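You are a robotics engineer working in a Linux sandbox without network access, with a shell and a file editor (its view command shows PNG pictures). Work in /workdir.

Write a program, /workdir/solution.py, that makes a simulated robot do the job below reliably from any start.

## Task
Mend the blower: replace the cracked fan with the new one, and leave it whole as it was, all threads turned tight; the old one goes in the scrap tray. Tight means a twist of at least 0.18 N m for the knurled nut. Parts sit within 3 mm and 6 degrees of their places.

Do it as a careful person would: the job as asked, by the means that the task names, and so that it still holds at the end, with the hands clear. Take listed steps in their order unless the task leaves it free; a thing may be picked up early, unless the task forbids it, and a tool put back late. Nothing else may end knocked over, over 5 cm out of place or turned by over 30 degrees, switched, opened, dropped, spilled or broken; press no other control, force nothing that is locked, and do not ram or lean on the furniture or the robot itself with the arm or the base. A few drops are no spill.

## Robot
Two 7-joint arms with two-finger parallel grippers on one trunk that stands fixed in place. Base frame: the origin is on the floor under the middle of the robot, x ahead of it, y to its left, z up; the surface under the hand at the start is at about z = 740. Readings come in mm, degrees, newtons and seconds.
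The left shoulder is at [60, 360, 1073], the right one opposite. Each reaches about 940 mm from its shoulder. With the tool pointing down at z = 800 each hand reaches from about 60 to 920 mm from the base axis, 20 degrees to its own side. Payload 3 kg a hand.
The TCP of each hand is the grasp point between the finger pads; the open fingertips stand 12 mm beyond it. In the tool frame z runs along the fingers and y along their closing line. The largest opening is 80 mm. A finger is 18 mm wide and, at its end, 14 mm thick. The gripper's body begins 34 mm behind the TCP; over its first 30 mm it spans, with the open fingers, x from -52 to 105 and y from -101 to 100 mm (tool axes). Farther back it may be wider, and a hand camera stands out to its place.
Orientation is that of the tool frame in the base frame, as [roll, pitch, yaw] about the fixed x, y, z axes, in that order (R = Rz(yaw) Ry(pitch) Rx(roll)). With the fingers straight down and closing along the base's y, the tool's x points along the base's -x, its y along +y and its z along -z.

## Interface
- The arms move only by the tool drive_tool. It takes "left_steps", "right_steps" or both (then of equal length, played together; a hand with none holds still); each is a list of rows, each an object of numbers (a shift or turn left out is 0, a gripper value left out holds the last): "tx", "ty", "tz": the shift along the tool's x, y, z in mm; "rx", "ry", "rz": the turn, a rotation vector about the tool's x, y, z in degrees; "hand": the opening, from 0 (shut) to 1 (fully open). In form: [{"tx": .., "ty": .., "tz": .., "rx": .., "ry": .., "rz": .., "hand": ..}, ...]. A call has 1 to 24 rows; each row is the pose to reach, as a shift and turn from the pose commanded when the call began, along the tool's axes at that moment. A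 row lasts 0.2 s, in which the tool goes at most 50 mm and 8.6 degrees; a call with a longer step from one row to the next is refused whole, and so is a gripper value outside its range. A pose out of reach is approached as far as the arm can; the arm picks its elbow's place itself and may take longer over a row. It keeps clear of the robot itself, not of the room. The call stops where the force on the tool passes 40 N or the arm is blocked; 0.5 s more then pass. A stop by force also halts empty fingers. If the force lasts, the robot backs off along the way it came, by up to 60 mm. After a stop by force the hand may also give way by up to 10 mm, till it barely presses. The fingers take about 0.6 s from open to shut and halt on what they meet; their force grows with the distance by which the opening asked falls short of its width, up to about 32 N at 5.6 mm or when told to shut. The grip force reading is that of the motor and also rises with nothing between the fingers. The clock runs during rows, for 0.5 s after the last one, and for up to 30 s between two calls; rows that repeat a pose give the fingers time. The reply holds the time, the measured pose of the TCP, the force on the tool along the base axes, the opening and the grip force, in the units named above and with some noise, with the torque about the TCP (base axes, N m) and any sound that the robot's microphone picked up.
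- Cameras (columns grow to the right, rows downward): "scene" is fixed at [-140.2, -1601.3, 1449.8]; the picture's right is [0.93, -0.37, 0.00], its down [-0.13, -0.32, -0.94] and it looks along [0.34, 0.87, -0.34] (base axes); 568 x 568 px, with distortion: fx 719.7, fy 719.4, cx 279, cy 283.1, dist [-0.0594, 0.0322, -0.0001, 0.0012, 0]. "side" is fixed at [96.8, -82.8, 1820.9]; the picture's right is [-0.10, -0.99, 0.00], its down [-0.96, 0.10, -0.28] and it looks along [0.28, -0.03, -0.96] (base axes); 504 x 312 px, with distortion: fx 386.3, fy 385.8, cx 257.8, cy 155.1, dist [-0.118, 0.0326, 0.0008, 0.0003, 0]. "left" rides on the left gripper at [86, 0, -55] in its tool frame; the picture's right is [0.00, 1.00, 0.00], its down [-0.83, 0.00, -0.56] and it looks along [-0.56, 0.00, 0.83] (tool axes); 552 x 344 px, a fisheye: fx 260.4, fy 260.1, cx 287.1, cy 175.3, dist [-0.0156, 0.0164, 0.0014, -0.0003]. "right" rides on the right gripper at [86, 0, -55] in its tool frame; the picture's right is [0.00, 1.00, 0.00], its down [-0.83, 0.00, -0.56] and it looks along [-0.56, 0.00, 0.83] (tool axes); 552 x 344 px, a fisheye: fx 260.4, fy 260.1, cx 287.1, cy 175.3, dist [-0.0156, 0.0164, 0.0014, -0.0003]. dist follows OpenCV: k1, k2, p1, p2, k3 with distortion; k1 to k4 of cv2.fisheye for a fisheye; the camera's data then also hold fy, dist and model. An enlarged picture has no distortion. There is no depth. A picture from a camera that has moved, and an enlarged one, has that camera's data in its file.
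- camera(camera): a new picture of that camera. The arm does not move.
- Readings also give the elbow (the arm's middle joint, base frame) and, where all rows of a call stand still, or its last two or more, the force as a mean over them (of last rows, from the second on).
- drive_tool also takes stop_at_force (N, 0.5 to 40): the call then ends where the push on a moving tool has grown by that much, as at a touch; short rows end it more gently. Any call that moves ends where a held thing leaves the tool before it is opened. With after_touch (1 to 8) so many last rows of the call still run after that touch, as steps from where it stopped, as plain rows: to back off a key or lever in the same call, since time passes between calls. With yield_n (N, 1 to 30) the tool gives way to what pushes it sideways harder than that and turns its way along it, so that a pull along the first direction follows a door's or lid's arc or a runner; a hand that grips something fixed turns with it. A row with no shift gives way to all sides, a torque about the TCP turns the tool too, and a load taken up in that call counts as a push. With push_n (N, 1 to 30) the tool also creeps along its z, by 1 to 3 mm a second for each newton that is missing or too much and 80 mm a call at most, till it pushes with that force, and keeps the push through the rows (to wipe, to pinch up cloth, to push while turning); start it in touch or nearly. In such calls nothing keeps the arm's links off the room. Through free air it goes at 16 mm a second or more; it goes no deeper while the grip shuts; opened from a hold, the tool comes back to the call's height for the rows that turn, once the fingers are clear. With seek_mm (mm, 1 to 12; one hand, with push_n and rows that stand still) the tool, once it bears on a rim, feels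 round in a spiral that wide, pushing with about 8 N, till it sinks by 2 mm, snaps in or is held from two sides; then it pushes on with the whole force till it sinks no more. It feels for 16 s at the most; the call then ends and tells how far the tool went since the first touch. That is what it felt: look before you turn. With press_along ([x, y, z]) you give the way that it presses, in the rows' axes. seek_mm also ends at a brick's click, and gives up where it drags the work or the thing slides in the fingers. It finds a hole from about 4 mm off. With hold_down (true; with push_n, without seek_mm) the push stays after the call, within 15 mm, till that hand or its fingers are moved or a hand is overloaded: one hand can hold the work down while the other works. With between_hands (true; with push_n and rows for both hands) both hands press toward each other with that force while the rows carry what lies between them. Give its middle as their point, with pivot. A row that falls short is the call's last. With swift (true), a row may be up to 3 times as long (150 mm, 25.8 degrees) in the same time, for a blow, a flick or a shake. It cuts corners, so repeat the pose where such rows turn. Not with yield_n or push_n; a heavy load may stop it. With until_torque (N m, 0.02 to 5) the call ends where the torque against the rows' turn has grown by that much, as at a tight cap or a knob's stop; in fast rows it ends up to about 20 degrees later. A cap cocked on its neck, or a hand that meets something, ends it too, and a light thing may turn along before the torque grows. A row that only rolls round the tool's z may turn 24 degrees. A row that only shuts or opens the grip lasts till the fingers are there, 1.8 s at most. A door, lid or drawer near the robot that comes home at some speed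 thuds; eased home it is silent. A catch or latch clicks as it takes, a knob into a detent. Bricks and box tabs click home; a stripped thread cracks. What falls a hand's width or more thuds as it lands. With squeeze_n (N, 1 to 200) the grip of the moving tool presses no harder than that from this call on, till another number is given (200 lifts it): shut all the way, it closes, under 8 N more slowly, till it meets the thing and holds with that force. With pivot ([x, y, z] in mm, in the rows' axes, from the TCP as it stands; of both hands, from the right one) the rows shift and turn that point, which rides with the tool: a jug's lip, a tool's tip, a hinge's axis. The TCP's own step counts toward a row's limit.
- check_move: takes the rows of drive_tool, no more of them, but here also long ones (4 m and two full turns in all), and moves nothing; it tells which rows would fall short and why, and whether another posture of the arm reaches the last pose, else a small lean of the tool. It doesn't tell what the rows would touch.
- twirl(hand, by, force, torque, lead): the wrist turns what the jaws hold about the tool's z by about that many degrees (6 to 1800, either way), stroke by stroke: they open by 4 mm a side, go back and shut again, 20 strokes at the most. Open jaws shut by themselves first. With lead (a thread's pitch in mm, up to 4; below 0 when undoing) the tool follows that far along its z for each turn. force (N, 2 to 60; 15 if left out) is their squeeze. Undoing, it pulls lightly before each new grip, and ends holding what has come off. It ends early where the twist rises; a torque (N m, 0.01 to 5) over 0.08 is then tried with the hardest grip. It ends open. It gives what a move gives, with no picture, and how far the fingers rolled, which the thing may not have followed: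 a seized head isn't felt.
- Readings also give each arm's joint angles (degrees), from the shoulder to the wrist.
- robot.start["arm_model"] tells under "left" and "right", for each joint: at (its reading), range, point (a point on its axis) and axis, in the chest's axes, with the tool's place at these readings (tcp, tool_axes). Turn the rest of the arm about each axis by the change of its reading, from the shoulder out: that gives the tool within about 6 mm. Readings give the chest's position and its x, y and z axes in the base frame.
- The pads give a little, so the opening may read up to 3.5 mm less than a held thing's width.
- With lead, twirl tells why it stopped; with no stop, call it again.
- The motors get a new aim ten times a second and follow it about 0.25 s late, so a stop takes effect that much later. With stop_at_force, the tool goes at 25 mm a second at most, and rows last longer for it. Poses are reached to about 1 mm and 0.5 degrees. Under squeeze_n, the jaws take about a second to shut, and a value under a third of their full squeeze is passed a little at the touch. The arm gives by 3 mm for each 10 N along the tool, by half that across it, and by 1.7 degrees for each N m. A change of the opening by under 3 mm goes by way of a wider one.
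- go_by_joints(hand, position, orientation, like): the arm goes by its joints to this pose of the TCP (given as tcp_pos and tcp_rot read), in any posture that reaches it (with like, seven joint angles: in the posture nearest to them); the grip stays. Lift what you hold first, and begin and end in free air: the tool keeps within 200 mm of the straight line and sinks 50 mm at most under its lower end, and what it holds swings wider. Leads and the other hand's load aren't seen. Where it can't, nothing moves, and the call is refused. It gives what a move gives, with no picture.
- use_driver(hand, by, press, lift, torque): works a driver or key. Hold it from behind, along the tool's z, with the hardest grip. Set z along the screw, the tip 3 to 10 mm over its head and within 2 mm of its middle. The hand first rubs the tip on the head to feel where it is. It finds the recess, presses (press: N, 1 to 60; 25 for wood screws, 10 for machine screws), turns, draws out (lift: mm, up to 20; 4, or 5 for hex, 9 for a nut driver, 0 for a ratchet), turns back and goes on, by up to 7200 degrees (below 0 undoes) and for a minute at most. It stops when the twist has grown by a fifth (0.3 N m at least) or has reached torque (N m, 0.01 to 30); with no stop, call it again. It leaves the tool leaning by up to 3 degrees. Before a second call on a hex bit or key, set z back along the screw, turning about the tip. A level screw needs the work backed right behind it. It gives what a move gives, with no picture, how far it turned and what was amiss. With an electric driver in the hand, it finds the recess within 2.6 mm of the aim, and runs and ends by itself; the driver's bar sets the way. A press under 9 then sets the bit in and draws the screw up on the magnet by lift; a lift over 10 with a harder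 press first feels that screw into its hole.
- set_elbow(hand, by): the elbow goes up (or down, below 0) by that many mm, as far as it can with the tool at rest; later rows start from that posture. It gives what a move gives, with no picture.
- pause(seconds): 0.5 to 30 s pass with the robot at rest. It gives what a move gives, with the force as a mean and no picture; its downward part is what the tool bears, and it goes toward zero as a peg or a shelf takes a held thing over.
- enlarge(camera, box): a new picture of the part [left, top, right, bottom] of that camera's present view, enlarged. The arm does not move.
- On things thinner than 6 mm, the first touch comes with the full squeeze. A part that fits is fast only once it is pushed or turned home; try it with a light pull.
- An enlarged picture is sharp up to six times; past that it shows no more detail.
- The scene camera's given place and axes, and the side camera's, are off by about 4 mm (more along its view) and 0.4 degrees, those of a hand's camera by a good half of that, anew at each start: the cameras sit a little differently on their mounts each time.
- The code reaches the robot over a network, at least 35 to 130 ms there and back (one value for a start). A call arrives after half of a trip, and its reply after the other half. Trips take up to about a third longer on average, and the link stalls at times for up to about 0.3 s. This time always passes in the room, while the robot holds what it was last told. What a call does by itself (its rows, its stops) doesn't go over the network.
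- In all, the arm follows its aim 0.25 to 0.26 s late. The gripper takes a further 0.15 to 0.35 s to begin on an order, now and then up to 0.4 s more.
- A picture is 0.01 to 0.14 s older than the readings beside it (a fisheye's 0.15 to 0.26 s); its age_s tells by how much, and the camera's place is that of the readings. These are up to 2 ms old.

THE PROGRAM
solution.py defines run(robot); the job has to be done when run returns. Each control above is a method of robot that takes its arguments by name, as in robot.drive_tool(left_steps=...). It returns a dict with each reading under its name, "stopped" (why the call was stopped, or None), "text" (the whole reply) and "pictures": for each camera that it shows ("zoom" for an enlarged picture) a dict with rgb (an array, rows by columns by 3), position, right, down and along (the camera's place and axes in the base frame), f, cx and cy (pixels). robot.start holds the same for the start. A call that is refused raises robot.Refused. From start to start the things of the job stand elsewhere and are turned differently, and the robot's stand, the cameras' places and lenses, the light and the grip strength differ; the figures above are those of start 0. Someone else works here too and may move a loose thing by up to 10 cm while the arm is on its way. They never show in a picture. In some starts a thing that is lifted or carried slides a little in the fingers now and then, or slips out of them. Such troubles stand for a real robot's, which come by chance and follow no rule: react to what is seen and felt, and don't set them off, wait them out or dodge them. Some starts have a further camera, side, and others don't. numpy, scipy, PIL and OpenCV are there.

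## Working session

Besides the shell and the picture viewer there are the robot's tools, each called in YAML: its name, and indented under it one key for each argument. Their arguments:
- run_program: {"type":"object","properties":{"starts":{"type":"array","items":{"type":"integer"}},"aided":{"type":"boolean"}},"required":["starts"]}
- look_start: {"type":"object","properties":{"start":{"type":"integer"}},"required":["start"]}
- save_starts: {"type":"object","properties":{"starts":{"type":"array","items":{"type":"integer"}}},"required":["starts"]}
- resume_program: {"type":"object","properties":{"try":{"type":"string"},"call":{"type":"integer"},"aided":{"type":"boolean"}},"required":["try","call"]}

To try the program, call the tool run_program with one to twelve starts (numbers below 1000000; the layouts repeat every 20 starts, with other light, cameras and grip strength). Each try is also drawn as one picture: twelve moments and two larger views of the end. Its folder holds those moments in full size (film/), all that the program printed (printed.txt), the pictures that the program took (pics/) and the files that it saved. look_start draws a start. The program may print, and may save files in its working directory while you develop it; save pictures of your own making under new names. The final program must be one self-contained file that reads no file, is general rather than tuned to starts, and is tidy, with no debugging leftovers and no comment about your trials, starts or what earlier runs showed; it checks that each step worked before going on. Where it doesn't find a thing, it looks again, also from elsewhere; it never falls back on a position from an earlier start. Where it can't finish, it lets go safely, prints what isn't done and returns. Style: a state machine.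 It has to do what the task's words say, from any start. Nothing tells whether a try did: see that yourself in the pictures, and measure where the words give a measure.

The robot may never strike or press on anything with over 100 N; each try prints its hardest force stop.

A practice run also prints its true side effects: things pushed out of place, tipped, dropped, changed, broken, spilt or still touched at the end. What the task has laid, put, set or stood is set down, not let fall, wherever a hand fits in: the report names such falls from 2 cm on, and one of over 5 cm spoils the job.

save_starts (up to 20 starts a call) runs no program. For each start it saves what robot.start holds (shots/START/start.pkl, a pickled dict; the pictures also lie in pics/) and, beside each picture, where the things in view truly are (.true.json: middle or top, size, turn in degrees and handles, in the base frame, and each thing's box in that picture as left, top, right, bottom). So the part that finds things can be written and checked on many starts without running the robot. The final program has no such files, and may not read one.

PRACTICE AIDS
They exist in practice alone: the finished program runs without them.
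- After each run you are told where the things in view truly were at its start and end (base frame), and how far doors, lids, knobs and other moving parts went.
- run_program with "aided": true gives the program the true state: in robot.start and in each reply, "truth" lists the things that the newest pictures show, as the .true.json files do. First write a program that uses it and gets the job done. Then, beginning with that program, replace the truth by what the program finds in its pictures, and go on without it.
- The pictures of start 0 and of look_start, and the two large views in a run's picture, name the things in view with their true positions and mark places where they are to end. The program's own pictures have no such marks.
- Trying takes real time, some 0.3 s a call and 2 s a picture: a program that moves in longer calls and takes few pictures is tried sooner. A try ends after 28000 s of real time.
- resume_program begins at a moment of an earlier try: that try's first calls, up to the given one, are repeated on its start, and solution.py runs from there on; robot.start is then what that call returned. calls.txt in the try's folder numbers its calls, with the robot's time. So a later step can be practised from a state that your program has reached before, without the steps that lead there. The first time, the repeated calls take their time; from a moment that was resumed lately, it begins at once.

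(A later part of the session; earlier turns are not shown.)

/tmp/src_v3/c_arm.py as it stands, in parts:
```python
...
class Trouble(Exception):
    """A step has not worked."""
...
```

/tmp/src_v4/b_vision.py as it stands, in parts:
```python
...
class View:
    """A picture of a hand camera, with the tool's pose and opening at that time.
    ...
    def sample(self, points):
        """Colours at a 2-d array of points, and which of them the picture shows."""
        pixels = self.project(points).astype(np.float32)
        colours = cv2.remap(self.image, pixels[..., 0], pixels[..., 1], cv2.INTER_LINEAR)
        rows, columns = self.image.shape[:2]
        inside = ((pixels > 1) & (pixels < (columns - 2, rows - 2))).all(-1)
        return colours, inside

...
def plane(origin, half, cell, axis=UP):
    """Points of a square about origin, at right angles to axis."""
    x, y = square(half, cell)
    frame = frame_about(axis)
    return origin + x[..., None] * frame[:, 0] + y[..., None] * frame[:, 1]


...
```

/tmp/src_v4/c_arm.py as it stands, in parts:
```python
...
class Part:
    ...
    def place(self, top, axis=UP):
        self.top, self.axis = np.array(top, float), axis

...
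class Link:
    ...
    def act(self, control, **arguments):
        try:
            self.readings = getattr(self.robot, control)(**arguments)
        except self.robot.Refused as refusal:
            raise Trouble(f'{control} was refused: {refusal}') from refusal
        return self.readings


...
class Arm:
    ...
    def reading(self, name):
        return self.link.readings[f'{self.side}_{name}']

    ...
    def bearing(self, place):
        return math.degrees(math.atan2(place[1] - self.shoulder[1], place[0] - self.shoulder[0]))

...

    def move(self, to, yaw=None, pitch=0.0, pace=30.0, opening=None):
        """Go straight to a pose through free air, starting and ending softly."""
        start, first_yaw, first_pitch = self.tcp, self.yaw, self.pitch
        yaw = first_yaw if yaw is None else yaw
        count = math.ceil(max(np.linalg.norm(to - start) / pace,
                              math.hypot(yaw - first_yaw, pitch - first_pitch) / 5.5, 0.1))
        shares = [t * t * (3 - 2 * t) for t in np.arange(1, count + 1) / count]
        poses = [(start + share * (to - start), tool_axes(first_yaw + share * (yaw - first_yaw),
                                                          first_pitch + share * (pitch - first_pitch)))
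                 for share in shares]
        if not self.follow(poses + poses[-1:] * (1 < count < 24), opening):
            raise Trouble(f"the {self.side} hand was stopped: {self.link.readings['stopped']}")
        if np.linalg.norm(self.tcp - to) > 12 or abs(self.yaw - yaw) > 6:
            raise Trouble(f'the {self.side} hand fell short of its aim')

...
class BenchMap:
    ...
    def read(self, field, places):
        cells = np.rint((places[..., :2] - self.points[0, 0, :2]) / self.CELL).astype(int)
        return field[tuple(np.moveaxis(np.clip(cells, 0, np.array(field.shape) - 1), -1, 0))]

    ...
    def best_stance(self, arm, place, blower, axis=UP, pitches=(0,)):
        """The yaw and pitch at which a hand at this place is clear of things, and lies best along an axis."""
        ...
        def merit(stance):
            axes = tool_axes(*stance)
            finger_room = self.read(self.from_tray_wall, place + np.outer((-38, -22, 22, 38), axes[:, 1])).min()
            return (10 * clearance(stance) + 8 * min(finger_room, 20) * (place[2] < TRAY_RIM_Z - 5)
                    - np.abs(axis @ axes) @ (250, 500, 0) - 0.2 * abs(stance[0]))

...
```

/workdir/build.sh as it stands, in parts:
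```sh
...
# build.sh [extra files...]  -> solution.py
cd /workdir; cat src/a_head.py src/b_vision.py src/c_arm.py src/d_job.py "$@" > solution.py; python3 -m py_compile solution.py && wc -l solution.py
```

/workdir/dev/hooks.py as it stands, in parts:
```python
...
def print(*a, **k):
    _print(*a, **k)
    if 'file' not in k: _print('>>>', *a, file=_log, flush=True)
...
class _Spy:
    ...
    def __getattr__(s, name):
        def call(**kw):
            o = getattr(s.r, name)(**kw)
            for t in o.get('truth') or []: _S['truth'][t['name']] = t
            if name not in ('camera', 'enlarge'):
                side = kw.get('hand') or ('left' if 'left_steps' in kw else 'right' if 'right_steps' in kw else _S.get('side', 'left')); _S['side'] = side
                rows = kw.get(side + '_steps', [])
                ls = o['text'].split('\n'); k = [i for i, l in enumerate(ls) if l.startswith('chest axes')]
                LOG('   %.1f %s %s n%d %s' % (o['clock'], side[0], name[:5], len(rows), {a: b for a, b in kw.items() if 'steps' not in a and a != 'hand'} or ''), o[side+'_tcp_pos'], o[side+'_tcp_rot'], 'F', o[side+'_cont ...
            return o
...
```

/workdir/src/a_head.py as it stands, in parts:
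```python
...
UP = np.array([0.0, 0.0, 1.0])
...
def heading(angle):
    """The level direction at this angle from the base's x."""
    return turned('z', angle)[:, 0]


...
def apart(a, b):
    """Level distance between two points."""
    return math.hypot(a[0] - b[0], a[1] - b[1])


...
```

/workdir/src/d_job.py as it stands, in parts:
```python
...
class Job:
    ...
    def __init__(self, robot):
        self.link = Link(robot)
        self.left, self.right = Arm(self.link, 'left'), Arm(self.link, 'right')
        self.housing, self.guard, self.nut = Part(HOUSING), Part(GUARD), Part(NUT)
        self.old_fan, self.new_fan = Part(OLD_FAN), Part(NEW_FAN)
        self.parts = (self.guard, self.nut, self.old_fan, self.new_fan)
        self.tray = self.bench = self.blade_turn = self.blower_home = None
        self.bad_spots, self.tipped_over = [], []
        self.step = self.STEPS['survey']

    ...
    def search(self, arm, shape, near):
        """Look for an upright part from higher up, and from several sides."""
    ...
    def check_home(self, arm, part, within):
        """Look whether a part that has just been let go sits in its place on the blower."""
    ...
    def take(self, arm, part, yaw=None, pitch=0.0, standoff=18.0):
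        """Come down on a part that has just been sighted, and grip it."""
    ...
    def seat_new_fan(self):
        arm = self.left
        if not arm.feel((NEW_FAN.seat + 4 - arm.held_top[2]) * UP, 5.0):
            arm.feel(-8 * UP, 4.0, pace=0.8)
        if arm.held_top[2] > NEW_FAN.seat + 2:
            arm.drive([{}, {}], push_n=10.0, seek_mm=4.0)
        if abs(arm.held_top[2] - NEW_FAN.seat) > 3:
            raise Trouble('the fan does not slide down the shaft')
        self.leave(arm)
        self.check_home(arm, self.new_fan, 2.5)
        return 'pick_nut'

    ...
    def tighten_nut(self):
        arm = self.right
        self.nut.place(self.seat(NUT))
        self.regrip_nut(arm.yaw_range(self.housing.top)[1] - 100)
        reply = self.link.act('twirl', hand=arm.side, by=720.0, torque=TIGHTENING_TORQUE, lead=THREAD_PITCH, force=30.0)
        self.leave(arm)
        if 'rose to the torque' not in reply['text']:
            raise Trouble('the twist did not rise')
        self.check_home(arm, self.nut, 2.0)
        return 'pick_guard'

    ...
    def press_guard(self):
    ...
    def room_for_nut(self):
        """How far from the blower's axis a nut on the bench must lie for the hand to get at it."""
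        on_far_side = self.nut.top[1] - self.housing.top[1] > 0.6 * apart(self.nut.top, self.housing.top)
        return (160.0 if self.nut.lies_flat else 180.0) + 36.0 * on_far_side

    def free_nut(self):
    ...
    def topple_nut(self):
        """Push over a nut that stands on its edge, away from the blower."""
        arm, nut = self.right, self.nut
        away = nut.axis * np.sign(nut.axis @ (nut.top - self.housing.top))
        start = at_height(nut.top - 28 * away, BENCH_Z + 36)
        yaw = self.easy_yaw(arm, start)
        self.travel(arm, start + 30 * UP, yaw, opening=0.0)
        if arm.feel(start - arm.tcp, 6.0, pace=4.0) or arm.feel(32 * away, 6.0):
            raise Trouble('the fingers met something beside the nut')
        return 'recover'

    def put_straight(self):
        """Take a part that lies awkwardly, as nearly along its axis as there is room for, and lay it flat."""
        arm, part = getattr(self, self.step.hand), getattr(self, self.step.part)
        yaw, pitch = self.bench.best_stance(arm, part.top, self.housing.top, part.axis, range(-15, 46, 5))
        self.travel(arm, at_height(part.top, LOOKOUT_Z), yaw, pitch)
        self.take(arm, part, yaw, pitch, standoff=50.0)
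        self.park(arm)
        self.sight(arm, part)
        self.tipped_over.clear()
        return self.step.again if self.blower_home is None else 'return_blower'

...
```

```bash
cd /workdir; python3 - <<'E'
import glob,re
import numpy as np
for f in sorted(glob.glob('/workdir/runs/0[123]*/log.txt')):
    if int(f.split('/')[-2][:3])<17: continue
    t=open(f).read()
    for m in re.finditer(r'STATE press_guard.*?(?=\nSTATE|\Z)',t,re.S):
        k=re.findall(r'MEASURE v\d+ guard \[(.*?)\] axis \[(.*?)\] sup (\S+).*',m[0])
        if k and (float(k[-1][2])<0.6 or float(k[-1][0].split()[2])>873): print(f,k[-1], re.findall(r'MEASURE v\d+ guard.*',m[0])[-1][-60:], re.findall('>>>.*',t)[-3:])
E
ls runs | wc -l; du -sh runs; df -h . | tail -1
```

```text
/workdir/runs/017_start87/log.txt (' 519.5 -187.4  871.9', ' 0.1 -0. ', '0.44') ol [-24.9   1.5  55.9] err [-0.5  1.6 -0.1] tilt 0 yaw -73.0 ['>>> Could not bring the new fan to the shaft: the new fan has left the fingers.', '>>> Could not slide the new fan home: the fan does not slide down the shaft.', '>>> The blower is mended.']
/workdir/runs/022_start103/log.txt ('634.7 -45.  872.3', '-0.  0.', '0.54') ol [-24.5  -1.1  53. ] err [ 0.7 -1.   0.3] tilt 0 yaw -71.0 ['>>> Could not lay the cracked fan in the scrap tray: the cracked fan has left the fingers.', '>>> Could not bring the guard to the housing: the guard has left the fingers.', '>>> The blower is mended.']
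/workdir/runs/022_start107/log.txt (' 522.  -185.4  872.5', '0.3 0. ', '0.57') ol [-25.    2.8  53.7] err [-0.   0.6  0.5] tilt 0 yaw -73.0 ['>>> Could not take the cracked fan out: the fingers shut to 0 mm, which is not the cracked fan.', '>>> Could not bring the new fan to the shaft: the new fan has left the fingers.', '>>> The blower is mended.']
/workdir/runs/025_start148/log.txt ('544.2  31.8 873.7', '0.1 0.1', '0.66') ol [-26.6   0.2  54.4] err [-0.8  0.8  1.7] tilt 0 yaw -93.0 ['>>> Could not press the guard on: the guard is not home.', '>>> The blower is mended.']
143
4.5G	runs
/dev/vda        252G  6.0G   76G   8% /
```

```bash
cd /workdir; python3 - <<'E'
import glob,re,collections
import numpy as np
np.set_printoptions(linewidth=200)
G=collections.defaultdict(list); B=collections.defaultdict(list)
for f in sorted(glob.glob('/workdir/runs/0[123]*/log.txt')):
    if int(f.split('/')[-2][:3])<17: continue
    st=''
    for l in open(f):
        if l.startswith('STATE'): st=l.split()[1]
        m=re.match(r'  MEASURE v(\d+) (.*?) \[.*sup (\S+) intool \[(.*?)\] err \[(.*?)\] tilt (\d+)',l)
        if m and st not in('recover',) and not st.startswith('bring'):
            e=np.array(m[5].split(),float)
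            (G if np.hypot(*e[:2])<3.5 and m[6] in('0','180') else B)[m[2]].append((float(m[3]),f.split('/')[-2],st,m[1]))
for k in G:
    print(k,len(G[k]),'good lowest',sorted(G[k])[:8]); print('    bad highest',sorted(B[k])[::-1][:6])
E
```

```text
guard 389 good lowest [(0.41, '022_start112', 'pull_guard', '6'), (0.42, '017_start87', 'pull_guard', '6'), (0.42, '022_start111', 'pull_guard', '6'), (0.43, '017_start87', 'pull_guard', '4'), (0.44, '017_start87', 'press_guard', '53'), (0.44, '017_start90', 'pull_guard', '4'), (0.44, '022_start111', 'pull_guard', '7'), (0.45, '017_start82', 'pull_guard', '6')]
    bad highest [(0.76, '025_start152', 'pull_guard', '5'), (0.75, '032_start178', 'pull_guard', '5'), (0.75, '023_start117', 'pull_guard', '5'), (0.75, '023_start114', 'pull_guard', '5'), (0.74, '027_start167', 'pull_guard', '5'), (0.73, '025_start141', 'pull_guard', '5')]
housing 633 good lowest [(0.46, '022_start109', 'undo_nut', '12'), (0.48, '017_start81', 'undo_nut', '22'), (0.49, '017_start84', 'undo_nut', '18'), (0.49, '022_start107', 'pick_new_fan', '62'), (0.49, '022_start110', 'pick_nut', '46'), (0.5, '017_start81', 'undo_nut', '26'), (0.5, '017_start84', 'undo_nut', '16'), (0.5, '022_start101', 'undo_nut', '21')]
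    bad highest [(0.96, '032_start177', 'undo_nut', '11'), (0.96, '032_start172', 'undo_nut', '11'), (0.96, '031_start172', 'undo_nut', '11'), (0.96, '025_start148', 'undo_nut', '11'), (0.96, '023_start113', 'undo_nut', '11'), (0.94, '025_start143', 'undo_nut', '11')]
nut 164 good lowest [(0.72, '032_start177', 'tighten_nut', '91'), (0.73, '023_start118', 'pick_nut', '26'), (0.73, '025_start143', 'tighten_nut', '29'), (0.74, '025_start149', 'park_nut', '15'), (0.75, '023_start118', 'park_nut', '15'), (0.75, '025_start149', 'pick_nut', '26'), (0.75, '032_start172', 'pick_nut', '124'), (0.75, '032_start172', 'tighten_nut', '116')]
    bad highest []
cracked fan 97 good lowest [(0.63, '023_start115', 'pull_old_fan', '16'), (0.64, '023_start118', 'pull_old_fan', '16'), (0.64, '023_start120', 'pull_old_fan', '16'), (0.65, '025_start150', 'pull_old_fan', '16'), (0.65, '025_start151', 'pull_old_fan', '16'), (0.66, '023_start116', 'pull_old_fan', '16'), (0.66, '025_start145', 'pull_old_fan', '16'), (0.66, '025_start152', 'pull_old_fan', '16')]
    bad highest [(0.76, '017_start85', 'pull_old_fan', '25'), (0.65, '022_start106', 'pull_old_fan', '39'), (0.65, '017_start90', 'pull_old_fan', '33'), (0.63, '022_start103', 'put_straight', '29'), (0.63, '022_start103', 'pull_old_fan', '30'), (0.6, '022_start106', 'put_straight', '38')]
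new fan 79 good lowest [(0.68, '023_start117', 'pick_new_fan', '20'), (0.68, '032_start172', 'pick_new_fan', '100'), (0.69, '023_start114', 'seat_new_fan', '32'), (0.69, '023_start116', 'seat_new_fan', '27'), (0.69, '023_start118', 'seat_new_fan', '24'), (0.69, '023_start119', 'pick_new_fan', '20'), (0.69, '032_start177', 'pick_new_fan', '82'), (0.7, '023_start115', 'seat_new_fan', '24')]
    bad highest [(0.81, '017_start87', 'pick_new_fan', '32'), (0.65, '022_start106', 'pick_new_fan', '60'), (0.14, '025_start145', 'pick_new_fan', '20'), (0.13, '025_start144', 'pick_new_fan', '20'), (0.13, '023_start116', 'pick_new_fan', '20')]
```

```bash
cd /workdir; cat > dev/sup.py <<'E'
import glob,re,collections,sys
import numpy as np
G=collections.defaultdict(list)
for f in sorted(glob.glob('/workdir/runs/0*/log.txt')):
    if int(f.split('/')[-2][:3])<int(sys.argv[1]): continue
    st=''
    for l in open(f):
        if l.startswith('STATE'): st=l.split()[1]
        m=re.match(r'  MEASURE v(\d+) (.*?) \[.*sup (\S+) intool',l)
        if m and st not in('recover',) and float(m[3])>0.25: G[m[2],st].append((float(m[3]),f.split('/')[-2]))
for k in sorted(G): print(k,len(G[k]),[('%.2f %s'%(a,b[:3]+'_'+b[9:])) for a,b in sorted(G[k])[:3]], 'med',np.median([a for a,b in G[k]]))
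E
python3 dev/sup.py 23
```

```text
('cracked fan', 'pull_old_fan') 30 ['0.63 023_115', '0.64 023_118', '0.64 023_120'] med 0.68
('cracked fan', 'scrap_old_fan') 26 ['0.75 023_115', '0.77 025_142', '0.77 025_149'] med 0.805
('guard', 'bring_guard') 25 ['0.49 023_132', '0.49 025_145', '0.49 025_151'] med 0.51
('guard', 'park_guard') 46 ['0.73 023_116', '0.73 025_147', '0.73 031_174'] med 0.75
('guard', 'pick_guard') 29 ['0.31 032_177', '0.67 025_148', '0.73 023_116'] med 0.75
('guard', 'press_guard') 26 ['0.63 023_118', '0.63 025_141', '0.63 032_172'] med 0.66
('guard', 'pull_guard') 184 ['0.62 032_178', '0.64 031_172', '0.64 032_172'] med 0.69
('housing', 'free_nut') 228 ['0.34 027_165', '0.35 027_165', '0.35 027_165'] med 0.75
('housing', 'pick_guard') 26 ['0.71 023_116', '0.72 025_145', '0.73 023_115'] med 0.765
('housing', 'pick_new_fan') 26 ['0.71 025_143', '0.73 023_115', '0.73 023_116'] med 0.765
('housing', 'pick_nut') 30 ['0.70 025_145', '0.70 025_150', '0.74 023_115'] med 0.76
('housing', 'return_blower') 51 ['0.69 032_180', '0.70 031_171', '0.71 032_180'] med 0.76
('housing', 'seat_new_fan') 25 ['0.72 025_143', '0.72 025_145', '0.73 023_115'] med 0.76
('housing', 'tighten_nut') 27 ['0.72 025_145', '0.72 025_149', '0.73 023_115'] med 0.76
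('housing', 'undo_nut') 185 ['0.69 027_167', '0.70 025_145', '0.71 025_150'] med 0.78
('new fan', 'bring_new_fan') 25 ['0.55 023_120', '0.57 023_114', '0.59 023_116'] med 0.67
('new fan', 'pick_new_fan') 29 ['0.68 023_117', '0.68 032_172', '0.69 023_119'] med 0.75
('new fan', 'seat_new_fan') 25 ['0.69 023_114', '0.69 023_116', '0.69 023_118'] med 0.73
('nut', 'bring_nut') 26 ['0.81 023_118', '0.81 025_149', '0.82 023_115'] med 0.855
('nut', 'park_nut') 21 ['0.74 025_149', '0.75 023_118', '0.79 023_120'] med 0.84
('nut', 'pick_nut') 30 ['0.73 023_118', '0.75 025_149', '0.75 032_172'] med 0.84
('nut', 'put_straight') 29 ['0.76 032_178', '0.76 032_180', '0.80 032_179'] med 0.85
('nut', 'tighten_nut') 27 ['0.72 032_177', '0.73 025_143', '0.75 032_172'] med 0.8
('nut', 'undo_nut') 27 ['0.75 032_178', '0.79 031_170', '0.79 031_175'] med 0.84
```

```bash
cd /workdir; python3 - <<'E'
p='src/c_arm.py'; s=open(p).read()
s=s.replace('''    def move(self, to, yaw=None, pitch=0.0, pace=30.0, opening=None):
        """Go straight to a pose through free air, starting and ending softly."""
''','''    def raise_elbow(self):
        """Bring the elbow back over the arm if it has wandered aside, where it costs the hand its reach."""
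        aside = (self.reading('elbow') - self.shoulder) @ heading(self.bearing(self.tcp) + 90)
        if abs(aside) > 70:
            self.link.act('set_elbow', hand=self.side, by=150.0)

    def move(self, to, yaw=None, pitch=0.0, pace=30.0, opening=None):
        """Go straight to a pose through free air, starting and ending softly."""
        if np.linalg.norm(to - self.tcp) > 40:
            self.raise_elbow()
''')
s=s.replace("8 * min(finger_room, 20) * (place[2]","25 * min(finger_room, 14) * (place[2]")
open(p,'w').write(s)
p='src/d_job.py'; s=open(p).read()
s=s.replace("self.check_home(arm, self.new_fan, 2.5)","self.check_home(arm, self.new_fan, 3.5)").replace("self.check_home(arm, self.nut, 2.0)","self.check_home(arm, self.nut, 3.2)")
s=s.replace('''        on_far_side = self.nut.top[1] - self.housing.top[1] > 0.6 * apart(self.nut.top, self.housing.top)
        return (160.0 if self.nut.lies_flat else 180.0) + 36.0 * on_far_side
''','''        return (160.0 if self.nut.lies_flat else 180.0) + 20.0 * min(self.vain_reaches, 3)
''')
s=s.replace('''        self.bad_spots, self.tipped_over = [], []
''','''        self.bad_spots, self.tipped_over, self.vain_reaches = [], [], 0
''')
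s=s.replace('''        arm, nut = self.right, self.nut
        away =''','''        arm, nut = self.right, self.nut
        self.vain_reaches += 1
        away =''')
s=s.replace('''            raise Trouble('the fingers met something beside the nut')
''','''            raise Trouble('the fingers met something beside the nut')
        self.vain_reaches = 0
''')
s=s.replace('''        yaw, pitch = self.bench.best_stance(arm, part.top, self.housing.top, part.axis, range(-15, 46, 5))
''','''        self.vain_reaches += 1
        yaw, pitch = self.bench.best_stance(arm, part.top, self.housing.top, part.axis, range(-15, 46, 5))
''')
s=s.replace('''        self.take(arm, part, yaw, pitch, standoff=50.0)
''','''        self.take(arm, part, yaw, pitch, standoff=50.0)
        self.vain_reaches = 0
''')
open(p,'w').write(s)
p='dev/hooks.py'; s=open(p).read()
s=s.replace("o[side+'_gripper_force'], ' | '","o[side+'_gripper_force'], 'J', [round(a) for a in o[side+'_joint angles']], ' | '")
open(p,'w').write(s)
E
grep -n "vain_reaches" src/d_job.py; ./build.sh dev/hooks.py
```

```text
69:        self.bad_spots, self.tipped_over, self.vain_reaches = [], [], 0
596:        return (160.0 if self.nut.lies_flat else 180.0) + 20.0 * min(self.vain_reaches, 3)
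623:        self.vain_reaches += 1
630:        self.vain_reaches = 0
636:        self.vain_reaches += 1
640:        self.vain_reaches = 0
1418 solution.py
```

run_program:
  starts: [301,302,303,304,305,306,307,308,309,310,311,312]

```text
start 301: the program ran to its end; ended at 466 s after 258 calls; force stops 0; side effects: none; picture: runs/035_start301/film.png
truly, at the start (base frame, mm): fan housing middle [445.0, 58.0, 796.0], turned -61.0 degrees; fan middle [509.0, 409.0, 758.0], turned 29.0 degrees; knurled nut middle [445.0, 58.0, 839.0], turned -61.0 degrees; fan guard middle [445.0, 58.0, 858.0], turned -61.0 degrees; cracked fan middle [442.0, 54.0, 814.0], turned -61.0 degrees; scrap top [466.0, -334.0, 744.0], turned -119.0 degrees; scrap tray middle [466.0, -334.0, 755.0], turned -119.0 degrees; leaflet middle [797.0, -60.0, 873.0], turned -96.0 degrees
truly, at the end (base frame, mm): fan housing middle [441.0, 59.0, 796.0], turned -60.0 degrees; fan middle [438.0, 55.0, 814.0], turned -54.0 degrees; knurled nut middle [441.0, 59.0, 839.0], turned 81.0 degrees; fan guard middle [441.0, 59.0, 858.0], turned -61.0 degrees; cracked fan middle [466.0, -337.0, 762.0], turned -59.0 degrees; scrap top [466.0, -334.0, 744.0], turned -119.0 degrees; scrap tray middle [466.0, -334.0, 755.0], turned -119.0 degrees
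The blower is mended.

start 302: the program ran to its end; ended at 445 s after 260 calls; force stops 0; side effects: none; picture: runs/035_start302/film.png
truly, at the start (base frame, mm): fan housing middle [433.0, 16.0, 796.0], turned -44.0 degrees; fan middle [531.0, 382.0, 758.0], turned 10.0 degrees; knurled nut middle [433.0, 16.0, 839.0], turned -44.0 degrees; fan guard middle [433.0, 16.0, 858.0], turned -44.0 degrees; cracked fan middle [432.0, 11.0, 814.0], turned -44.0 degrees; scrap top [456.0, -294.0, 744.0], turned -90.0 degrees; scrap tray middle [456.0, -294.0, 755.0], turned -90.0 degrees; leaflet middle [733.0, 23.0, 873.0], turned -83.0 degrees
truly, at the end (base frame, mm): fan housing middle [430.0, 15.0, 796.0], turned -44.0 degrees; fan middle [428.0, 10.0, 814.0], turned -47.0 degrees; knurled nut middle [430.0, 15.0, 839.0], turned 81.0 degrees; fan guard middle [430.0, 15.0, 858.0], turned -44.0 degrees; cracked fan middle [456.0, -299.0, 762.0], turned -43.0 degrees; scrap top [456.0, -294.0, 744.0], turned -90.0 degrees; scrap tray middle [456.0, -294.0, 755.0], turned -90.0 degrees
The blower is mended.

start 303: the program ran to its end; ended at 542 s after 310 calls; force stops 0; side effects: none; picture: runs/035_start303/film.png
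truly, at the start (base frame, mm): fan housing middle [635.0, -44.0, 796.0], turned -66.0 degrees; fan middle [691.0, 288.0, 758.0], turned 170.0 degrees; knurled nut middle [635.0, -44.0, 839.0], turned -66.0 degrees; fan guard middle [635.0, -44.0, 858.0], turned -66.0 degrees; cracked fan middle [632.0, -48.0, 814.0], turned -66.0 degrees; scrap top [503.0, -382.0, 744.0], turned -93.0 degrees; scrap tray middle [503.0, -382.0, 755.0], turned -93.0 degrees
truly, at the end (base frame, mm): fan housing middle [633.0, -42.0, 796.0], turned -68.0 degrees; fan middle [631.0, -37.0, 814.0], turned 172.0 degrees; knurled nut middle [633.0, -42.0, 839.0], turned 32.0 degrees; fan guard middle [633.0, -42.0, 858.0], turned -66.0 degrees; cracked fan middle [498.0, -384.0, 762.0], turned -66.0 degrees; scrap top [503.0, -382.0, 744.0], turned -93.0 degrees; scrap tray middle [503.0, -382.0, 755.0], turned -93.0 degrees
Could not bring the new fan to the shaft: the new fan has left the fingers.
Could not bring the guard to the housing: the guard has left the fingers.
The blower is mended.

start 304: the program ran to its end; ended at 496 s after 307 calls; force stops 0; side effects: none; picture: runs/035_start304/film.png
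truly, at the start (base frame, mm): fan housing middle [520.0, 113.0, 796.0], turned -67.0 degrees; fan middle [438.0, 379.0, 758.0], turned -21.0 degrees; knurled nut middle [520.0, 113.0, 839.0], turned -67.0 degrees; fan guard middle [520.0, 113.0, 858.0], turned -67.0 degrees; cracked fan middle [516.0, 109.0, 814.0], turned -67.0 degrees; scrap top [443.0, -267.0, 744.0], turned -105.0 degrees; leaflet middle [790.0, -59.0, 873.0], turned -89.0 degrees; scrap tray middle [443.0, -267.0, 755.0], turned -105.0 degrees
truly, at the end (base frame, mm): fan housing middle [522.0, 116.0, 796.0], turned -67.0 degrees; fan middle [518.0, 112.0, 814.0], turned -72.0 degrees; knurled nut middle [522.0, 116.0, 839.0], turned 78.0 degrees; fan guard middle [522.0, 116.0, 858.0], turned -63.0 degrees; cracked fan middle [438.0, -271.0, 762.0], turned -68.0 degrees; scrap top [443.0, -267.0, 744.0], turned -105.0 degrees; scrap tray middle [443.0, -267.0, 755.0], turned -105.0 degrees
Could not bring the nut to the shaft: the nut has left the fingers.
Could not bring the nut to the shaft: the nut has left the fingers.
The blower is mended.

start 305: the program ran to its end; ended at 433 s after 247 calls; force stops 0; side effects: none; picture: runs/035_start305/film.png
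truly, at the start (base frame, mm): fan housing middle [443.0, -81.0, 796.0], turned -141.0 degrees; fan middle [606.0, 186.0, 758.0], turned -96.0 degrees; knurled nut middle [443.0, -81.0, 839.0], turned -141.0 degrees; fan guard middle [443.0, -81.0, 858.0], turned -141.0 degrees; cracked fan middle [439.0, -79.0, 814.0], turned -141.0 degrees; scrap top [478.0, -397.0, 744.0], turned -123.0 degrees; scrap tray middle [478.0, -397.0, 755.0], turned -123.0 degrees; leaflet middle [769.0, -158.0, 873.0], turned -91.0 degrees
truly, at the end (base frame, mm): fan housing middle [442.0, -81.0, 796.0], turned -140.0 degrees; fan middle [437.0, -79.0, 814.0], turned -146.0 degrees; knurled nut middle [442.0, -81.0, 839.0], turned -4.0 degrees; fan guard middle [442.0, -81.0, 858.0], turned -146.0 degrees; cracked fan middle [473.0, -393.0, 762.0], turned -141.0 degrees; scrap top [478.0, -397.0, 744.0], turned -123.0 degrees; scrap tray middle [478.0, -397.0, 755.0], turned -123.0 degrees
The blower is mended.

start 306: the program ran to its end; ended at 452 s after 260 calls; force stops 0; side effects: none; picture: runs/035_start306/film.png
truly, at the start (base frame, mm): fan housing middle [441.0, -133.0, 796.0], turned -93.0 degrees; fan middle [453.0, 202.0, 758.0], turned -10.0 degrees; knurled nut middle [441.0, -133.0, 839.0], turned -93.0 degrees; fan guard middle [441.0, -133.0, 858.0], turned -93.0 degrees; cracked fan middle [436.0, -135.0, 814.0], turned -93.0 degrees; scrap top [437.0, -418.0, 744.0], turned -75.0 degrees; scrap tray middle [437.0, -418.0, 755.0], turned -75.0 degrees
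truly, at the end (base frame, mm): fan housing middle [441.0, -132.0, 796.0], turned -91.0 degrees; fan middle [437.0, -135.0, 814.0], turned -89.0 degrees; knurled nut middle [441.0, -132.0, 839.0], turned 47.0 degrees; fan guard middle [441.0, -132.0, 858.0], turned -93.0 degrees; cracked fan middle [432.0, -420.0, 762.0], turned -91.0 degrees; scrap top [437.0, -418.0, 744.0], turned -75.0 degrees; scrap tray middle [437.0, -418.0, 755.0], turned -75.0 degrees
The blower is mended.

start 307: the program ran to its end; ended at 472 s after 273 calls; force stops 0; side effects: none; picture: runs/035_start307/film.png
truly, at the start (base frame, mm): fan housing middle [519.0, -190.0, 796.0], turned -73.0 degrees; fan middle [491.0, 80.0, 758.0], turned 165.0 degrees; knurled nut middle [519.0, -190.0, 839.0], turned -73.0 degrees; fan guard middle [519.0, -190.0, 858.0], turned -73.0 degrees; cracked fan middle [515.0, -194.0, 814.0], turned -73.0 degrees; scrap top [534.0, -455.0, 744.0], turned -93.0 degrees; scrap tray middle [534.0, -455.0, 755.0], turned -93.0 degrees; leaflet middle [827.0, -235.0, 873.0], turned -81.0 degrees
truly, at the end (base frame, mm): fan housing middle [514.0, -187.0, 796.0], turned -72.0 degrees; fan middle [513.0, -182.0, 814.0], turned 166.0 degrees; knurled nut middle [514.0, -187.0, 839.0], turned 52.0 degrees; fan guard middle [514.0, -187.0, 858.0], turned -73.0 degrees; cracked fan middle [527.0, -459.0, 762.0], turned -72.0 degrees; scrap top [534.0, -455.0, 744.0], turned -93.0 degrees; scrap tray middle [534.0, -455.0, 755.0], turned -93.0 degrees
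The blower is mended.

start 308: the program ran to its end; ended at 439 s after 256 calls; force stops 0; side effects: none; picture: runs/035_start308/film.png
truly, at the start (base frame, mm): fan housing middle [544.0, 31.0, 796.0], turned -93.0 degrees; fan middle [685.0, 448.0, 758.0], turned -124.0 degrees; knurled nut middle [544.0, 31.0, 839.0], turned -93.0 degrees; fan guard middle [544.0, 31.0, 858.0], turned -93.0 degrees; cracked fan middle [539.0, 29.0, 814.0], turned -93.0 degrees; scrap top [621.0, -260.0, 744.0], turned -82.0 degrees; scrap tray middle [621.0, -260.0, 755.0], turned -82.0 degrees; leaflet middle [893.0, 55.0, 873.0], turned -86.0 degrees
truly, at the end (base frame, mm): fan housing middle [543.0, 35.0, 796.0], turned -93.0 degrees; fan middle [544.0, 40.0, 814.0], turned 149.0 degrees; knurled nut middle [543.0, 35.0, 839.0], turned 35.0 degrees; fan guard middle [543.0, 35.0, 858.0], turned -97.0 degrees; cracked fan middle [614.0, -259.0, 762.0], turned -95.0 degrees; scrap top [621.0, -260.0, 744.0], turned -82.0 degrees; scrap tray middle [621.0, -260.0, 755.0], turned -82.0 degrees
The blower is mended.

start 309: the program ran to its end; ended at 456 s after 245 calls; force stops 0; side effects: none; picture: runs/035_start309/film.png
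truly, at the start (base frame, mm): fan housing middle [411.0, -46.0, 796.0], turned -107.0 degrees; fan middle [461.0, 323.0, 758.0], turned -152.0 degrees; knurled nut middle [411.0, -46.0, 839.0], turned -107.0 degrees; fan guard middle [411.0, -46.0, 858.0], turned -107.0 degrees; cracked fan middle [406.0, -47.0, 814.0], turned -107.0 degrees; scrap top [398.0, -344.0, 744.0], turned -66.0 degrees; leaflet middle [715.0, -1.0, 873.0], turned -99.0 degrees; scrap tray middle [398.0, -344.0, 755.0], turned -66.0 degrees
truly, at the end (base frame, mm): fan housing middle [410.0, -45.0, 796.0], turned -106.0 degrees; fan middle [411.0, -40.0, 814.0], turned 138.0 degrees; knurled nut middle [410.0, -45.0, 839.0], turned 38.0 degrees; fan guard middle [410.0, -45.0, 858.0], turned -103.0 degrees; cracked fan middle [391.0, -343.0, 762.0], turned -107.0 degrees; scrap top [398.0, -344.0, 744.0], turned -66.0 degrees; scrap tray middle [398.0, -344.0, 755.0], turned -66.0 degrees
The blower is mended.

start 310: the program ran to its end; ended at 436 s after 245 calls; force stops 0; side effects: none; picture: runs/035_start310/film.png
truly, at the start (base frame, mm): fan housing middle [412.0, -124.0, 796.0], turned -87.0 degrees; fan middle [521.0, 149.0, 758.0], turned 88.0 degrees; knurled nut middle [412.0, -124.0, 839.0], turned -87.0 degrees; fan guard middle [412.0, -124.0, 858.0], turned -87.0 degrees; cracked fan middle [408.0, -126.0, 814.0], turned -87.0 degrees; scrap top [410.0, -491.0, 744.0], turned -114.0 degrees; leaflet middle [724.0, -255.0, 873.0], turned -103.0 degrees; scrap tray middle [410.0, -491.0, 755.0], turned -114.0 degrees
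truly, at the end (base frame, mm): fan housing middle [412.0, -125.0, 796.0], turned -88.0 degrees; fan middle [417.0, -128.0, 814.0], turned 32.0 degrees; knurled nut middle [412.0, -125.0, 839.0], turned 64.0 degrees; fan guard middle [412.0, -125.0, 858.0], turned -83.0 degrees; cracked fan middle [405.0, -494.0, 762.0], turned -87.0 degrees; scrap top [410.0, -491.0, 744.0], turned -114.0 degrees; scrap tray middle [410.0, -491.0, 755.0], turned -114.0 degrees; leaflet middle [724.0, -255.0, 873.0], turned -103.0 degrees
The blower is mended.

start 311: the program ran to its end; ended at 481 s after 276 calls; force stops 0; side effects: none; picture: runs/035_start311/film.png
truly, at the start (base frame, mm): fan housing middle [441.0, -37.0, 796.0], turned -93.0 degrees; fan middle [417.0, 242.0, 758.0], turned 14.0 degrees; knurled nut middle [441.0, -37.0, 839.0], turned -93.0 degrees; fan guard middle [441.0, -37.0, 858.0], turned -93.0 degrees; cracked fan middle [436.0, -40.0, 814.0], turned -93.0 degrees; scrap top [408.0, -332.0, 744.0], turned -94.0 degrees; leaflet middle [731.0, -66.0, 873.0], turned -99.0 degrees; scrap tray middle [408.0, -332.0, 755.0], turned -94.0 degrees
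truly, at the end (base frame, mm): fan housing middle [441.0, -37.0, 796.0], turned -92.0 degrees; fan middle [445.0, -40.0, 814.0], turned 28.0 degrees; knurled nut middle [441.0, -37.0, 839.0], turned 35.0 degrees; fan guard middle [441.0, -37.0, 858.0], turned -93.0 degrees; cracked fan middle [403.0, -334.0, 762.0], turned -96.0 degrees; scrap top [408.0, -332.0, 744.0], turned -94.0 degrees; scrap tray middle [408.0, -332.0, 755.0], turned -94.0 degrees
Could not pick up the guard: the fingers shut to 0 mm, which is not the guard.
The blower is mended.

start 312: the program ran to its end; ended at 514 s after 292 calls; force stops 0; side effects: none; picture: runs/035_start312/film.png
truly, at the start (base frame, mm): fan housing middle [448.0, -40.0, 796.0], turned -90.0 degrees; fan middle [602.0, 271.0, 758.0], turned -109.0 degrees; knurled nut middle [448.0, -40.0, 839.0], turned -90.0 degrees; fan guard middle [448.0, -40.0, 858.0], turned -90.0 degrees; cracked fan middle [443.0, -42.0, 814.0], turned -90.0 degrees; scrap top [412.0, -332.0, 744.0], turned -92.0 degrees; scrap tray middle [412.0, -332.0, 755.0], turned -92.0 degrees; leaflet middle [706.0, -97.0, 873.0], turned -95.0 degrees
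truly, at the end (base frame, mm): fan housing middle [446.0, -38.0, 796.0], turned -90.0 degrees; fan middle [442.0, -41.0, 814.0], turned -87.0 degrees; knurled nut middle [446.0, -38.0, 839.0], turned 35.0 degrees; fan guard middle [446.0, -38.0, 858.0], turned -90.0 degrees; cracked fan middle [410.0, -333.0, 762.0], turned -90.0 degrees; scrap top [412.0, -332.0, 744.0], turned -92.0 degrees; scrap tray middle [412.0, -332.0, 755.0], turned -92.0 degrees
Could not bring the nut to the shaft: the nut has left the fingers.
Could not bring the guard to the housing: the guard has left the fingers.
The blower is mended.
```

```bash
cd /workdir; for d in runs/035_*; do echo -n "$d elbow calls: $(grep -c 'set_e' $d/log.txt) "; python3 - $d <<'E'
import re,sys
import numpy as np
t=open(sys.argv[1]+'/log.txt').read()
for side in 'lr':
    J=np.array([eval(m) for m in re.findall(r'^   [\d.]+ %s .*? J (\[.*?\])'%side,t,re.M)])
    print(side,'j3',J[:,2].min(),J[:,2].max(),'j4max',J[:,3].max(),'j7',J[:,6].min(),J[:,6].max(),end=' | ')
print(re.findall(r'twirl.*?(fingers rolled.*)',t)[-1][:150])
E
done; python3 dev/sup.py 35 | cut -c1-120
```

```text
runs/035_start301 elbow calls: 1 l j3 -16 35 j4max 152 j7 -141 44 | r j3 -51 56 j4max 170 j7 -189 103 | fingers rolled: 17.0 | strokes: 2 | stopped: the twist at the wrist rose to the torque asked for
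runs/035_start302 elbow calls: 2 l j3 -46 33 j4max 172 j7 -133 50 | r j3 -29 70 j4max 162 j7 -190 110 | fingers rolled: 17.0 | strokes: 2 | stopped: the twist at the wrist rose to the torque asked for
runs/035_start303 elbow calls: 1 l j3 -27 33 j4max 146 j7 -169 41 | r j3 -42 43 j4max 158 j7 -189 96 | fingers rolled: 11.0 | strokes: 2 | stopped: the twist at the wrist rose to the torque asked for
runs/035_start304 elbow calls: 3 l j3 -27 17 j4max 165 j7 -153 32 | r j3 -49 47 j4max 161 j7 -190 89 | fingers rolled: 17.0 | strokes: 2 | stopped: the twist at the wrist rose to the torque asked for
runs/035_start305 elbow calls: 3 l j3 -22 37 j4max 166 j7 -121 58 | r j3 -53 69 j4max 172 j7 -194 107 | fingers rolled: 12.0 | strokes: 2 | stopped: the twist at the wrist rose to the torque asked for
runs/035_start306 elbow calls: 4 l j3 -32 40 j4max 156 j7 -118 63 | r j3 -9 78 j4max 164 j7 -178 107 | fingers rolled: 1.0 | strokes: 2 | stopped: the twist at the wrist rose to the torque asked for
runs/035_start307 elbow calls: 3 l j3 -25 43 j4max 146 j7 -121 62 | r j3 -8 71 j4max 147 j7 -179 108 | fingers rolled: 17.0 | strokes: 2 | stopped: the twist at the wrist rose to the torque asked for
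runs/035_start308 elbow calls: 1 l j3 -14 44 j4max 149 j7 -132 43 | r j3 -42 48 j4max 159 j7 -191 100 | fingers rolled: 17.0 | strokes: 2 | stopped: the twist at the wrist rose to the torque asked for
runs/035_start309 elbow calls: 0 l j3 -18 46 j4max 159 j7 -123 63 | r j3 -15 73 j4max 172 j7 -182 108 | fingers rolled: 12.0 | strokes: 2 | stopped: the twist at the wrist rose to the torque asked for
runs/035_start310 elbow calls: 4 l j3 -26 38 j4max 173 j7 -115 65 | r j3 -67 111 j4max 165 j7 -197 106 | fingers rolled: 21.0 | strokes: 2 | stopped: the twist at the wrist rose to the torque asked for
runs/035_start311 elbow calls: 0 l j3 -4 42 j4max 166 j7 -125 80 | r j3 -22 72 j4max 170 j7 -191 110 | fingers rolled: 21.0 | strokes: 2 | stopped: the twist at the wrist rose to the torque asked for
runs/035_start312 elbow calls: 1 l j3 -26 28 j4max 168 j7 -134 76 | r j3 -31 48 j4max 169 j7 -190 101 | fingers rolled: 17.0 | strokes: 2 | stopped: the twist at the wrist rose to the torque asked for
('cracked fan', 'pull_old_fan') 12 ['0.62 035_304', '0.64 035_307', '0.64 035_308'] med 0.66
('cracked fan', 'scrap_old_fan') 12 ['0.77 035_307', '0.77 035_310', '0.78 035_304'] med 0.8
('guard', 'bring_guard') 12 ['0.47 035_305', '0.49 035_308', '0.50 035_303'] med 0.5
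('guard', 'park_guard') 12 ['0.74 035_301', '0.74 035_302', '0.74 035_303'] med 0.75
('guard', 'pick_guard') 15 ['0.74 035_301', '0.74 035_302', '0.74 035_303'] med 0.75
('guard', 'press_guard') 12 ['0.63 035_303', '0.64 035_306', '0.64 035_310'] med 0.65
('guard', 'pull_guard') 48 ['0.64 035_303', '0.64 035_303', '0.66 035_302'] med 0.68
('housing', 'pick_guard') 15 ['0.72 035_305', '0.73 035_307', '0.75 035_303'] med 0.76
('housing', 'pick_new_fan') 13 ['0.73 035_308', '0.74 035_305', '0.75 035_307'] med 0.77
('housing', 'pick_nut') 15 ['0.71 035_305', '0.75 035_304', '0.75 035_304'] med 0.76
('housing', 'seat_new_fan') 12 ['0.73 035_305', '0.73 035_307', '0.74 035_310'] med 0.76
('housing', 'tighten_nut') 12 ['0.68 035_305', '0.75 035_304', '0.75 035_308'] med 0.765
('housing', 'undo_nut') 48 ['0.67 035_305', '0.72 035_305', '0.74 035_308'] med 0.79
('new fan', 'bring_new_fan') 12 ['0.63 035_310', '0.63 035_312', '0.64 035_305'] med 0.705
('new fan', 'pick_new_fan') 15 ['0.66 035_303', '0.66 035_310', '0.66 035_312'] med 0.73
('new fan', 'seat_new_fan') 12 ['0.71 035_302', '0.71 035_305', '0.72 035_303'] med 0.745
('nut', 'bring_nut') 12 ['0.82 035_307', '0.83 035_309', '0.84 035_311'] med 0.87
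('nut', 'park_nut') 12 ['0.75 035_306', '0.75 035_309', '0.82 035_302'] med 0.83
('nut', 'pick_nut') 15 ['0.75 035_306', '0.76 035_309', '0.80 035_311'] med 0.84
('nut', 'tighten_nut') 12 ['0.78 035_303', '0.78 035_304', '0.78 035_312'] med 0.81
```

View /workdir/runs/035_start312/film.png

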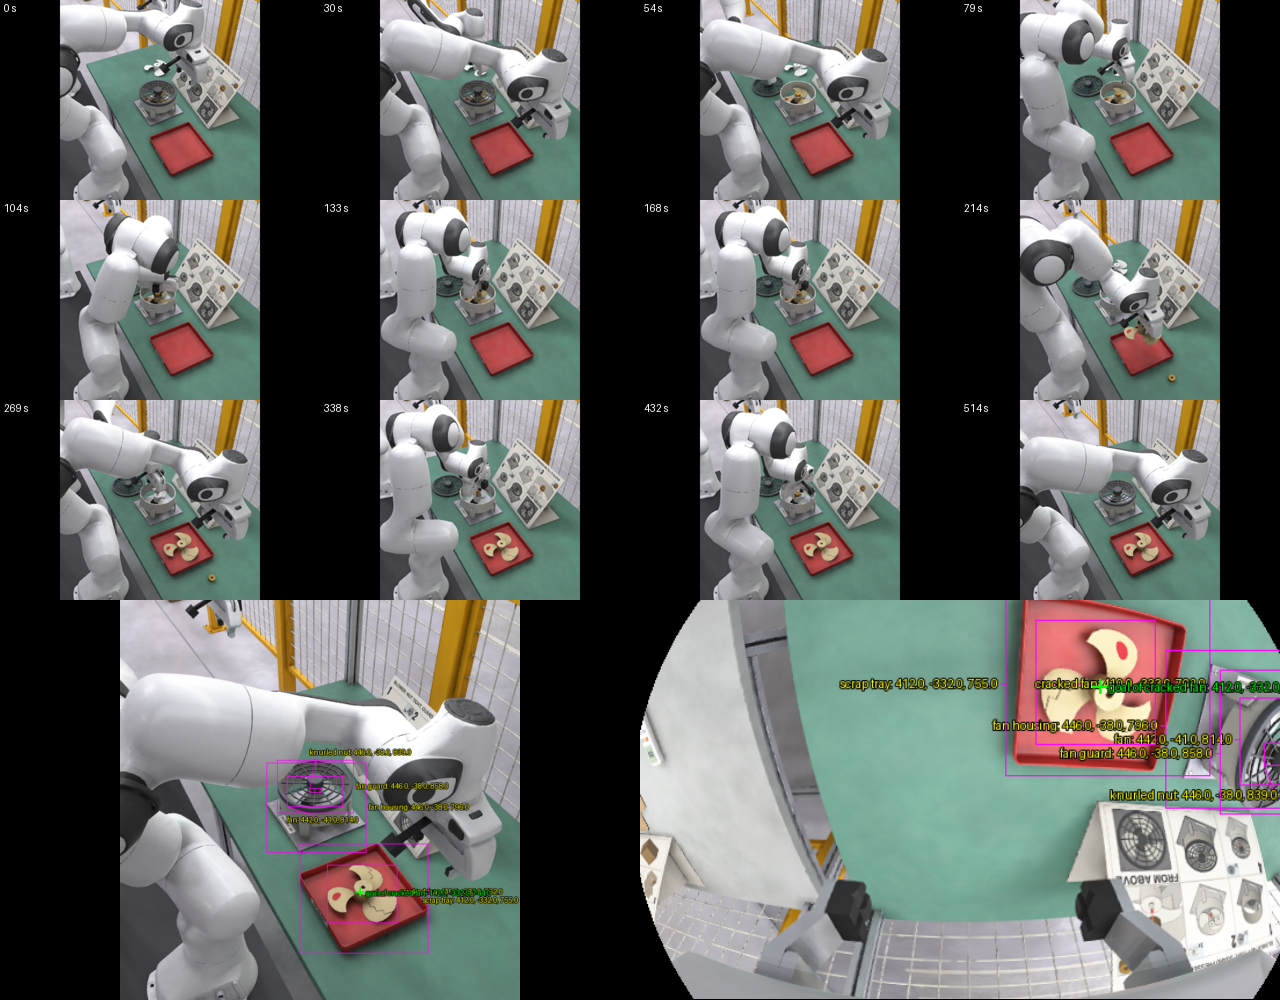

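```bash
cd /workdir; python3 - <<'E'
import glob,re
import numpy as np
R=[]
for f in sorted(glob.glob('/workdir/runs/0[0-3]*/log.txt')):
    t=open(f).read()
    if 'The blower is mended' not in t: continue
    S=[(m[1],m[2]) for m in re.finditer(r'^STATE (\w+) \S+ \| (.*?) \|',t,re.M)]
    def yaw(s,n):
        m=re.search(r'(?:^|; )'+n+r' \[.*?\] (\S+)',s); return float(m[1]) if m else None
    seq=[(n,yaw(s,'fan guard'),yaw(s,'fan housing')) for n,s in S if 'guard' in n or n=='undo_nut']
    k=re.findall(r'MEASURE v\d+ guard.*yaw (\S+)',t)
    if not k or seq[-1][2] is None: continue
    d=(float(k[-1])-seq[-1][2]+180)%360-180
    R.append(d)
    if abs(d)>=5: print(f.split('/')[-2],d,'snap' in t[t.rindex('STATE press_guard'):],[(n[:7],g) for n,g,h in seq], 'housing',seq[0][2],seq[-1][2])
print(len(R),np.round(sorted(R)))
E
ls runs/035_start312/pics | head -20
```

```text
014_start44 6.0 True [('pull_gu', -67.0), ('park_gu', -67.0), ('undo_nu', -63.0), ('pick_gu', -63.0), ('bring_g', -63.0), ('press_g', -63.0)] housing -67.0 -69.0
014_start51 -6.0 True [('pull_gu', -93.0), ('park_gu', -93.0), ('undo_nu', -93.0), ('pick_gu', -93.0), ('bring_g', -93.0), ('pick_gu', -94.0), ('bring_g', -94.0), ('press_g', -94.0)] housing -93.0 -88.0
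015_start56 -5.0 True [('pull_gu', -115.0), ('park_gu', -115.0), ('undo_nu', -119.0), ('pick_gu', -119.0), ('bring_g', -119.0), ('press_g', -119.0)] housing -115.0 -114.0
023_start114 -7.0 True [('pull_gu', -48.0), ('park_gu', -48.0), ('undo_nu', -55.0), ('pick_gu', -55.0), ('bring_g', -55.0), ('press_g', -55.0)] housing -48.0 -48.0
023_start128 -8.0 True [('pull_gu', -93.0), ('park_gu', -93.0), ('undo_nu', -95.0), ('pick_gu', -95.0), ('bring_g', -95.0), ('press_g', -100.0)] housing -93.0 -92.0
53 [-8. -7. -6. -5. -4. -4. -4. -3. -2. -2. -2. -2. -2. -2. -2. -2. -1. -1.
 -1. -1. -1. -1. -1. -1. -1. -1. -1. -1. -1. -1. -1.  0.  0.  0.  0.  0.
  0.  0.  0.  0.  0.  0.  0.  0.  0.  1.  1.  1.  2.  2.  2.  3.  6.]
000_left.json
000_left.png
000_right.json
000_right.png
000_scene.json
000_scene.png
000_side.json
000_side.png
003_left.json
003_left.png
004_right.json
004_right.png
008_left.json
008_left.png
015_zoom.json
015_zoom.png
018_zoom.json
018_zoom.png
022_zoom.json
022_zoom.png
```

```bash
cd /workdir; cat > dev/gv.py <<'E'
import sys,glob,pickle,re
sys.path.insert(0,'/workdir')
src=''.join(open('/workdir/src/%s.py'%n).read() for n in ('a_head','b_vision','c_arm','d_job')); exec(src)
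def load(run,n):
    d=pickle.load(open('/workdir/runs/%s/v%03d.pkl'%(run,n),'rb')); p=d['picture']; p['rgb']=cv2.imdecode(p['rgb'],1)[...,::-1]
    return View(p,d['tcp'],d['tool'],d['opening'],d['mount']),d
def guard_views(run):
    st=''; out=[]
    for l in open('/workdir/runs/%s/log.txt'%run):
        if l.startswith('STATE'): st=l.split()[1]
        m=re.match(r'  MEASURE v(\d+) (guard|housing) \[(.*?)\].*sup (\S+)(?:.*yaw (\S+))?',l)
        if m: out.append((st,m[2],int(m[1]),np.array(m[3].split(),float),float(m[4]),float(m[5]) if m[5] else None))
    return out
if __name__=='__main__':
    run=sys.argv[1]; G=guard_views(run); ims=[]
    for st,k in (('pull_guard','guard'),('pick_guard','housing'),('pick_guard','guard'),('bring_guard','guard'),('press_guard','guard')):
        g=[x for x in G if x[0]==st and x[1]==k][-1]; v,d=load(run,g[2])
        ims.append(cv2.resize(v.picture['rgb'],(380,330)))
        ims.append(cv2.resize(v.sample(plane(g[3]-16.6*UP*(k=='guard'),110,0.5))[0].astype(np.uint8),(380,380)))
    cv2.imwrite('/workdir/pics/gv.png',np.vstack([np.hstack(ims[0::2]),np.hstack(ims[1::2])])[...,::-1])
E
python3 dev/gv.py 035_start305
```

```text
(no output)
```

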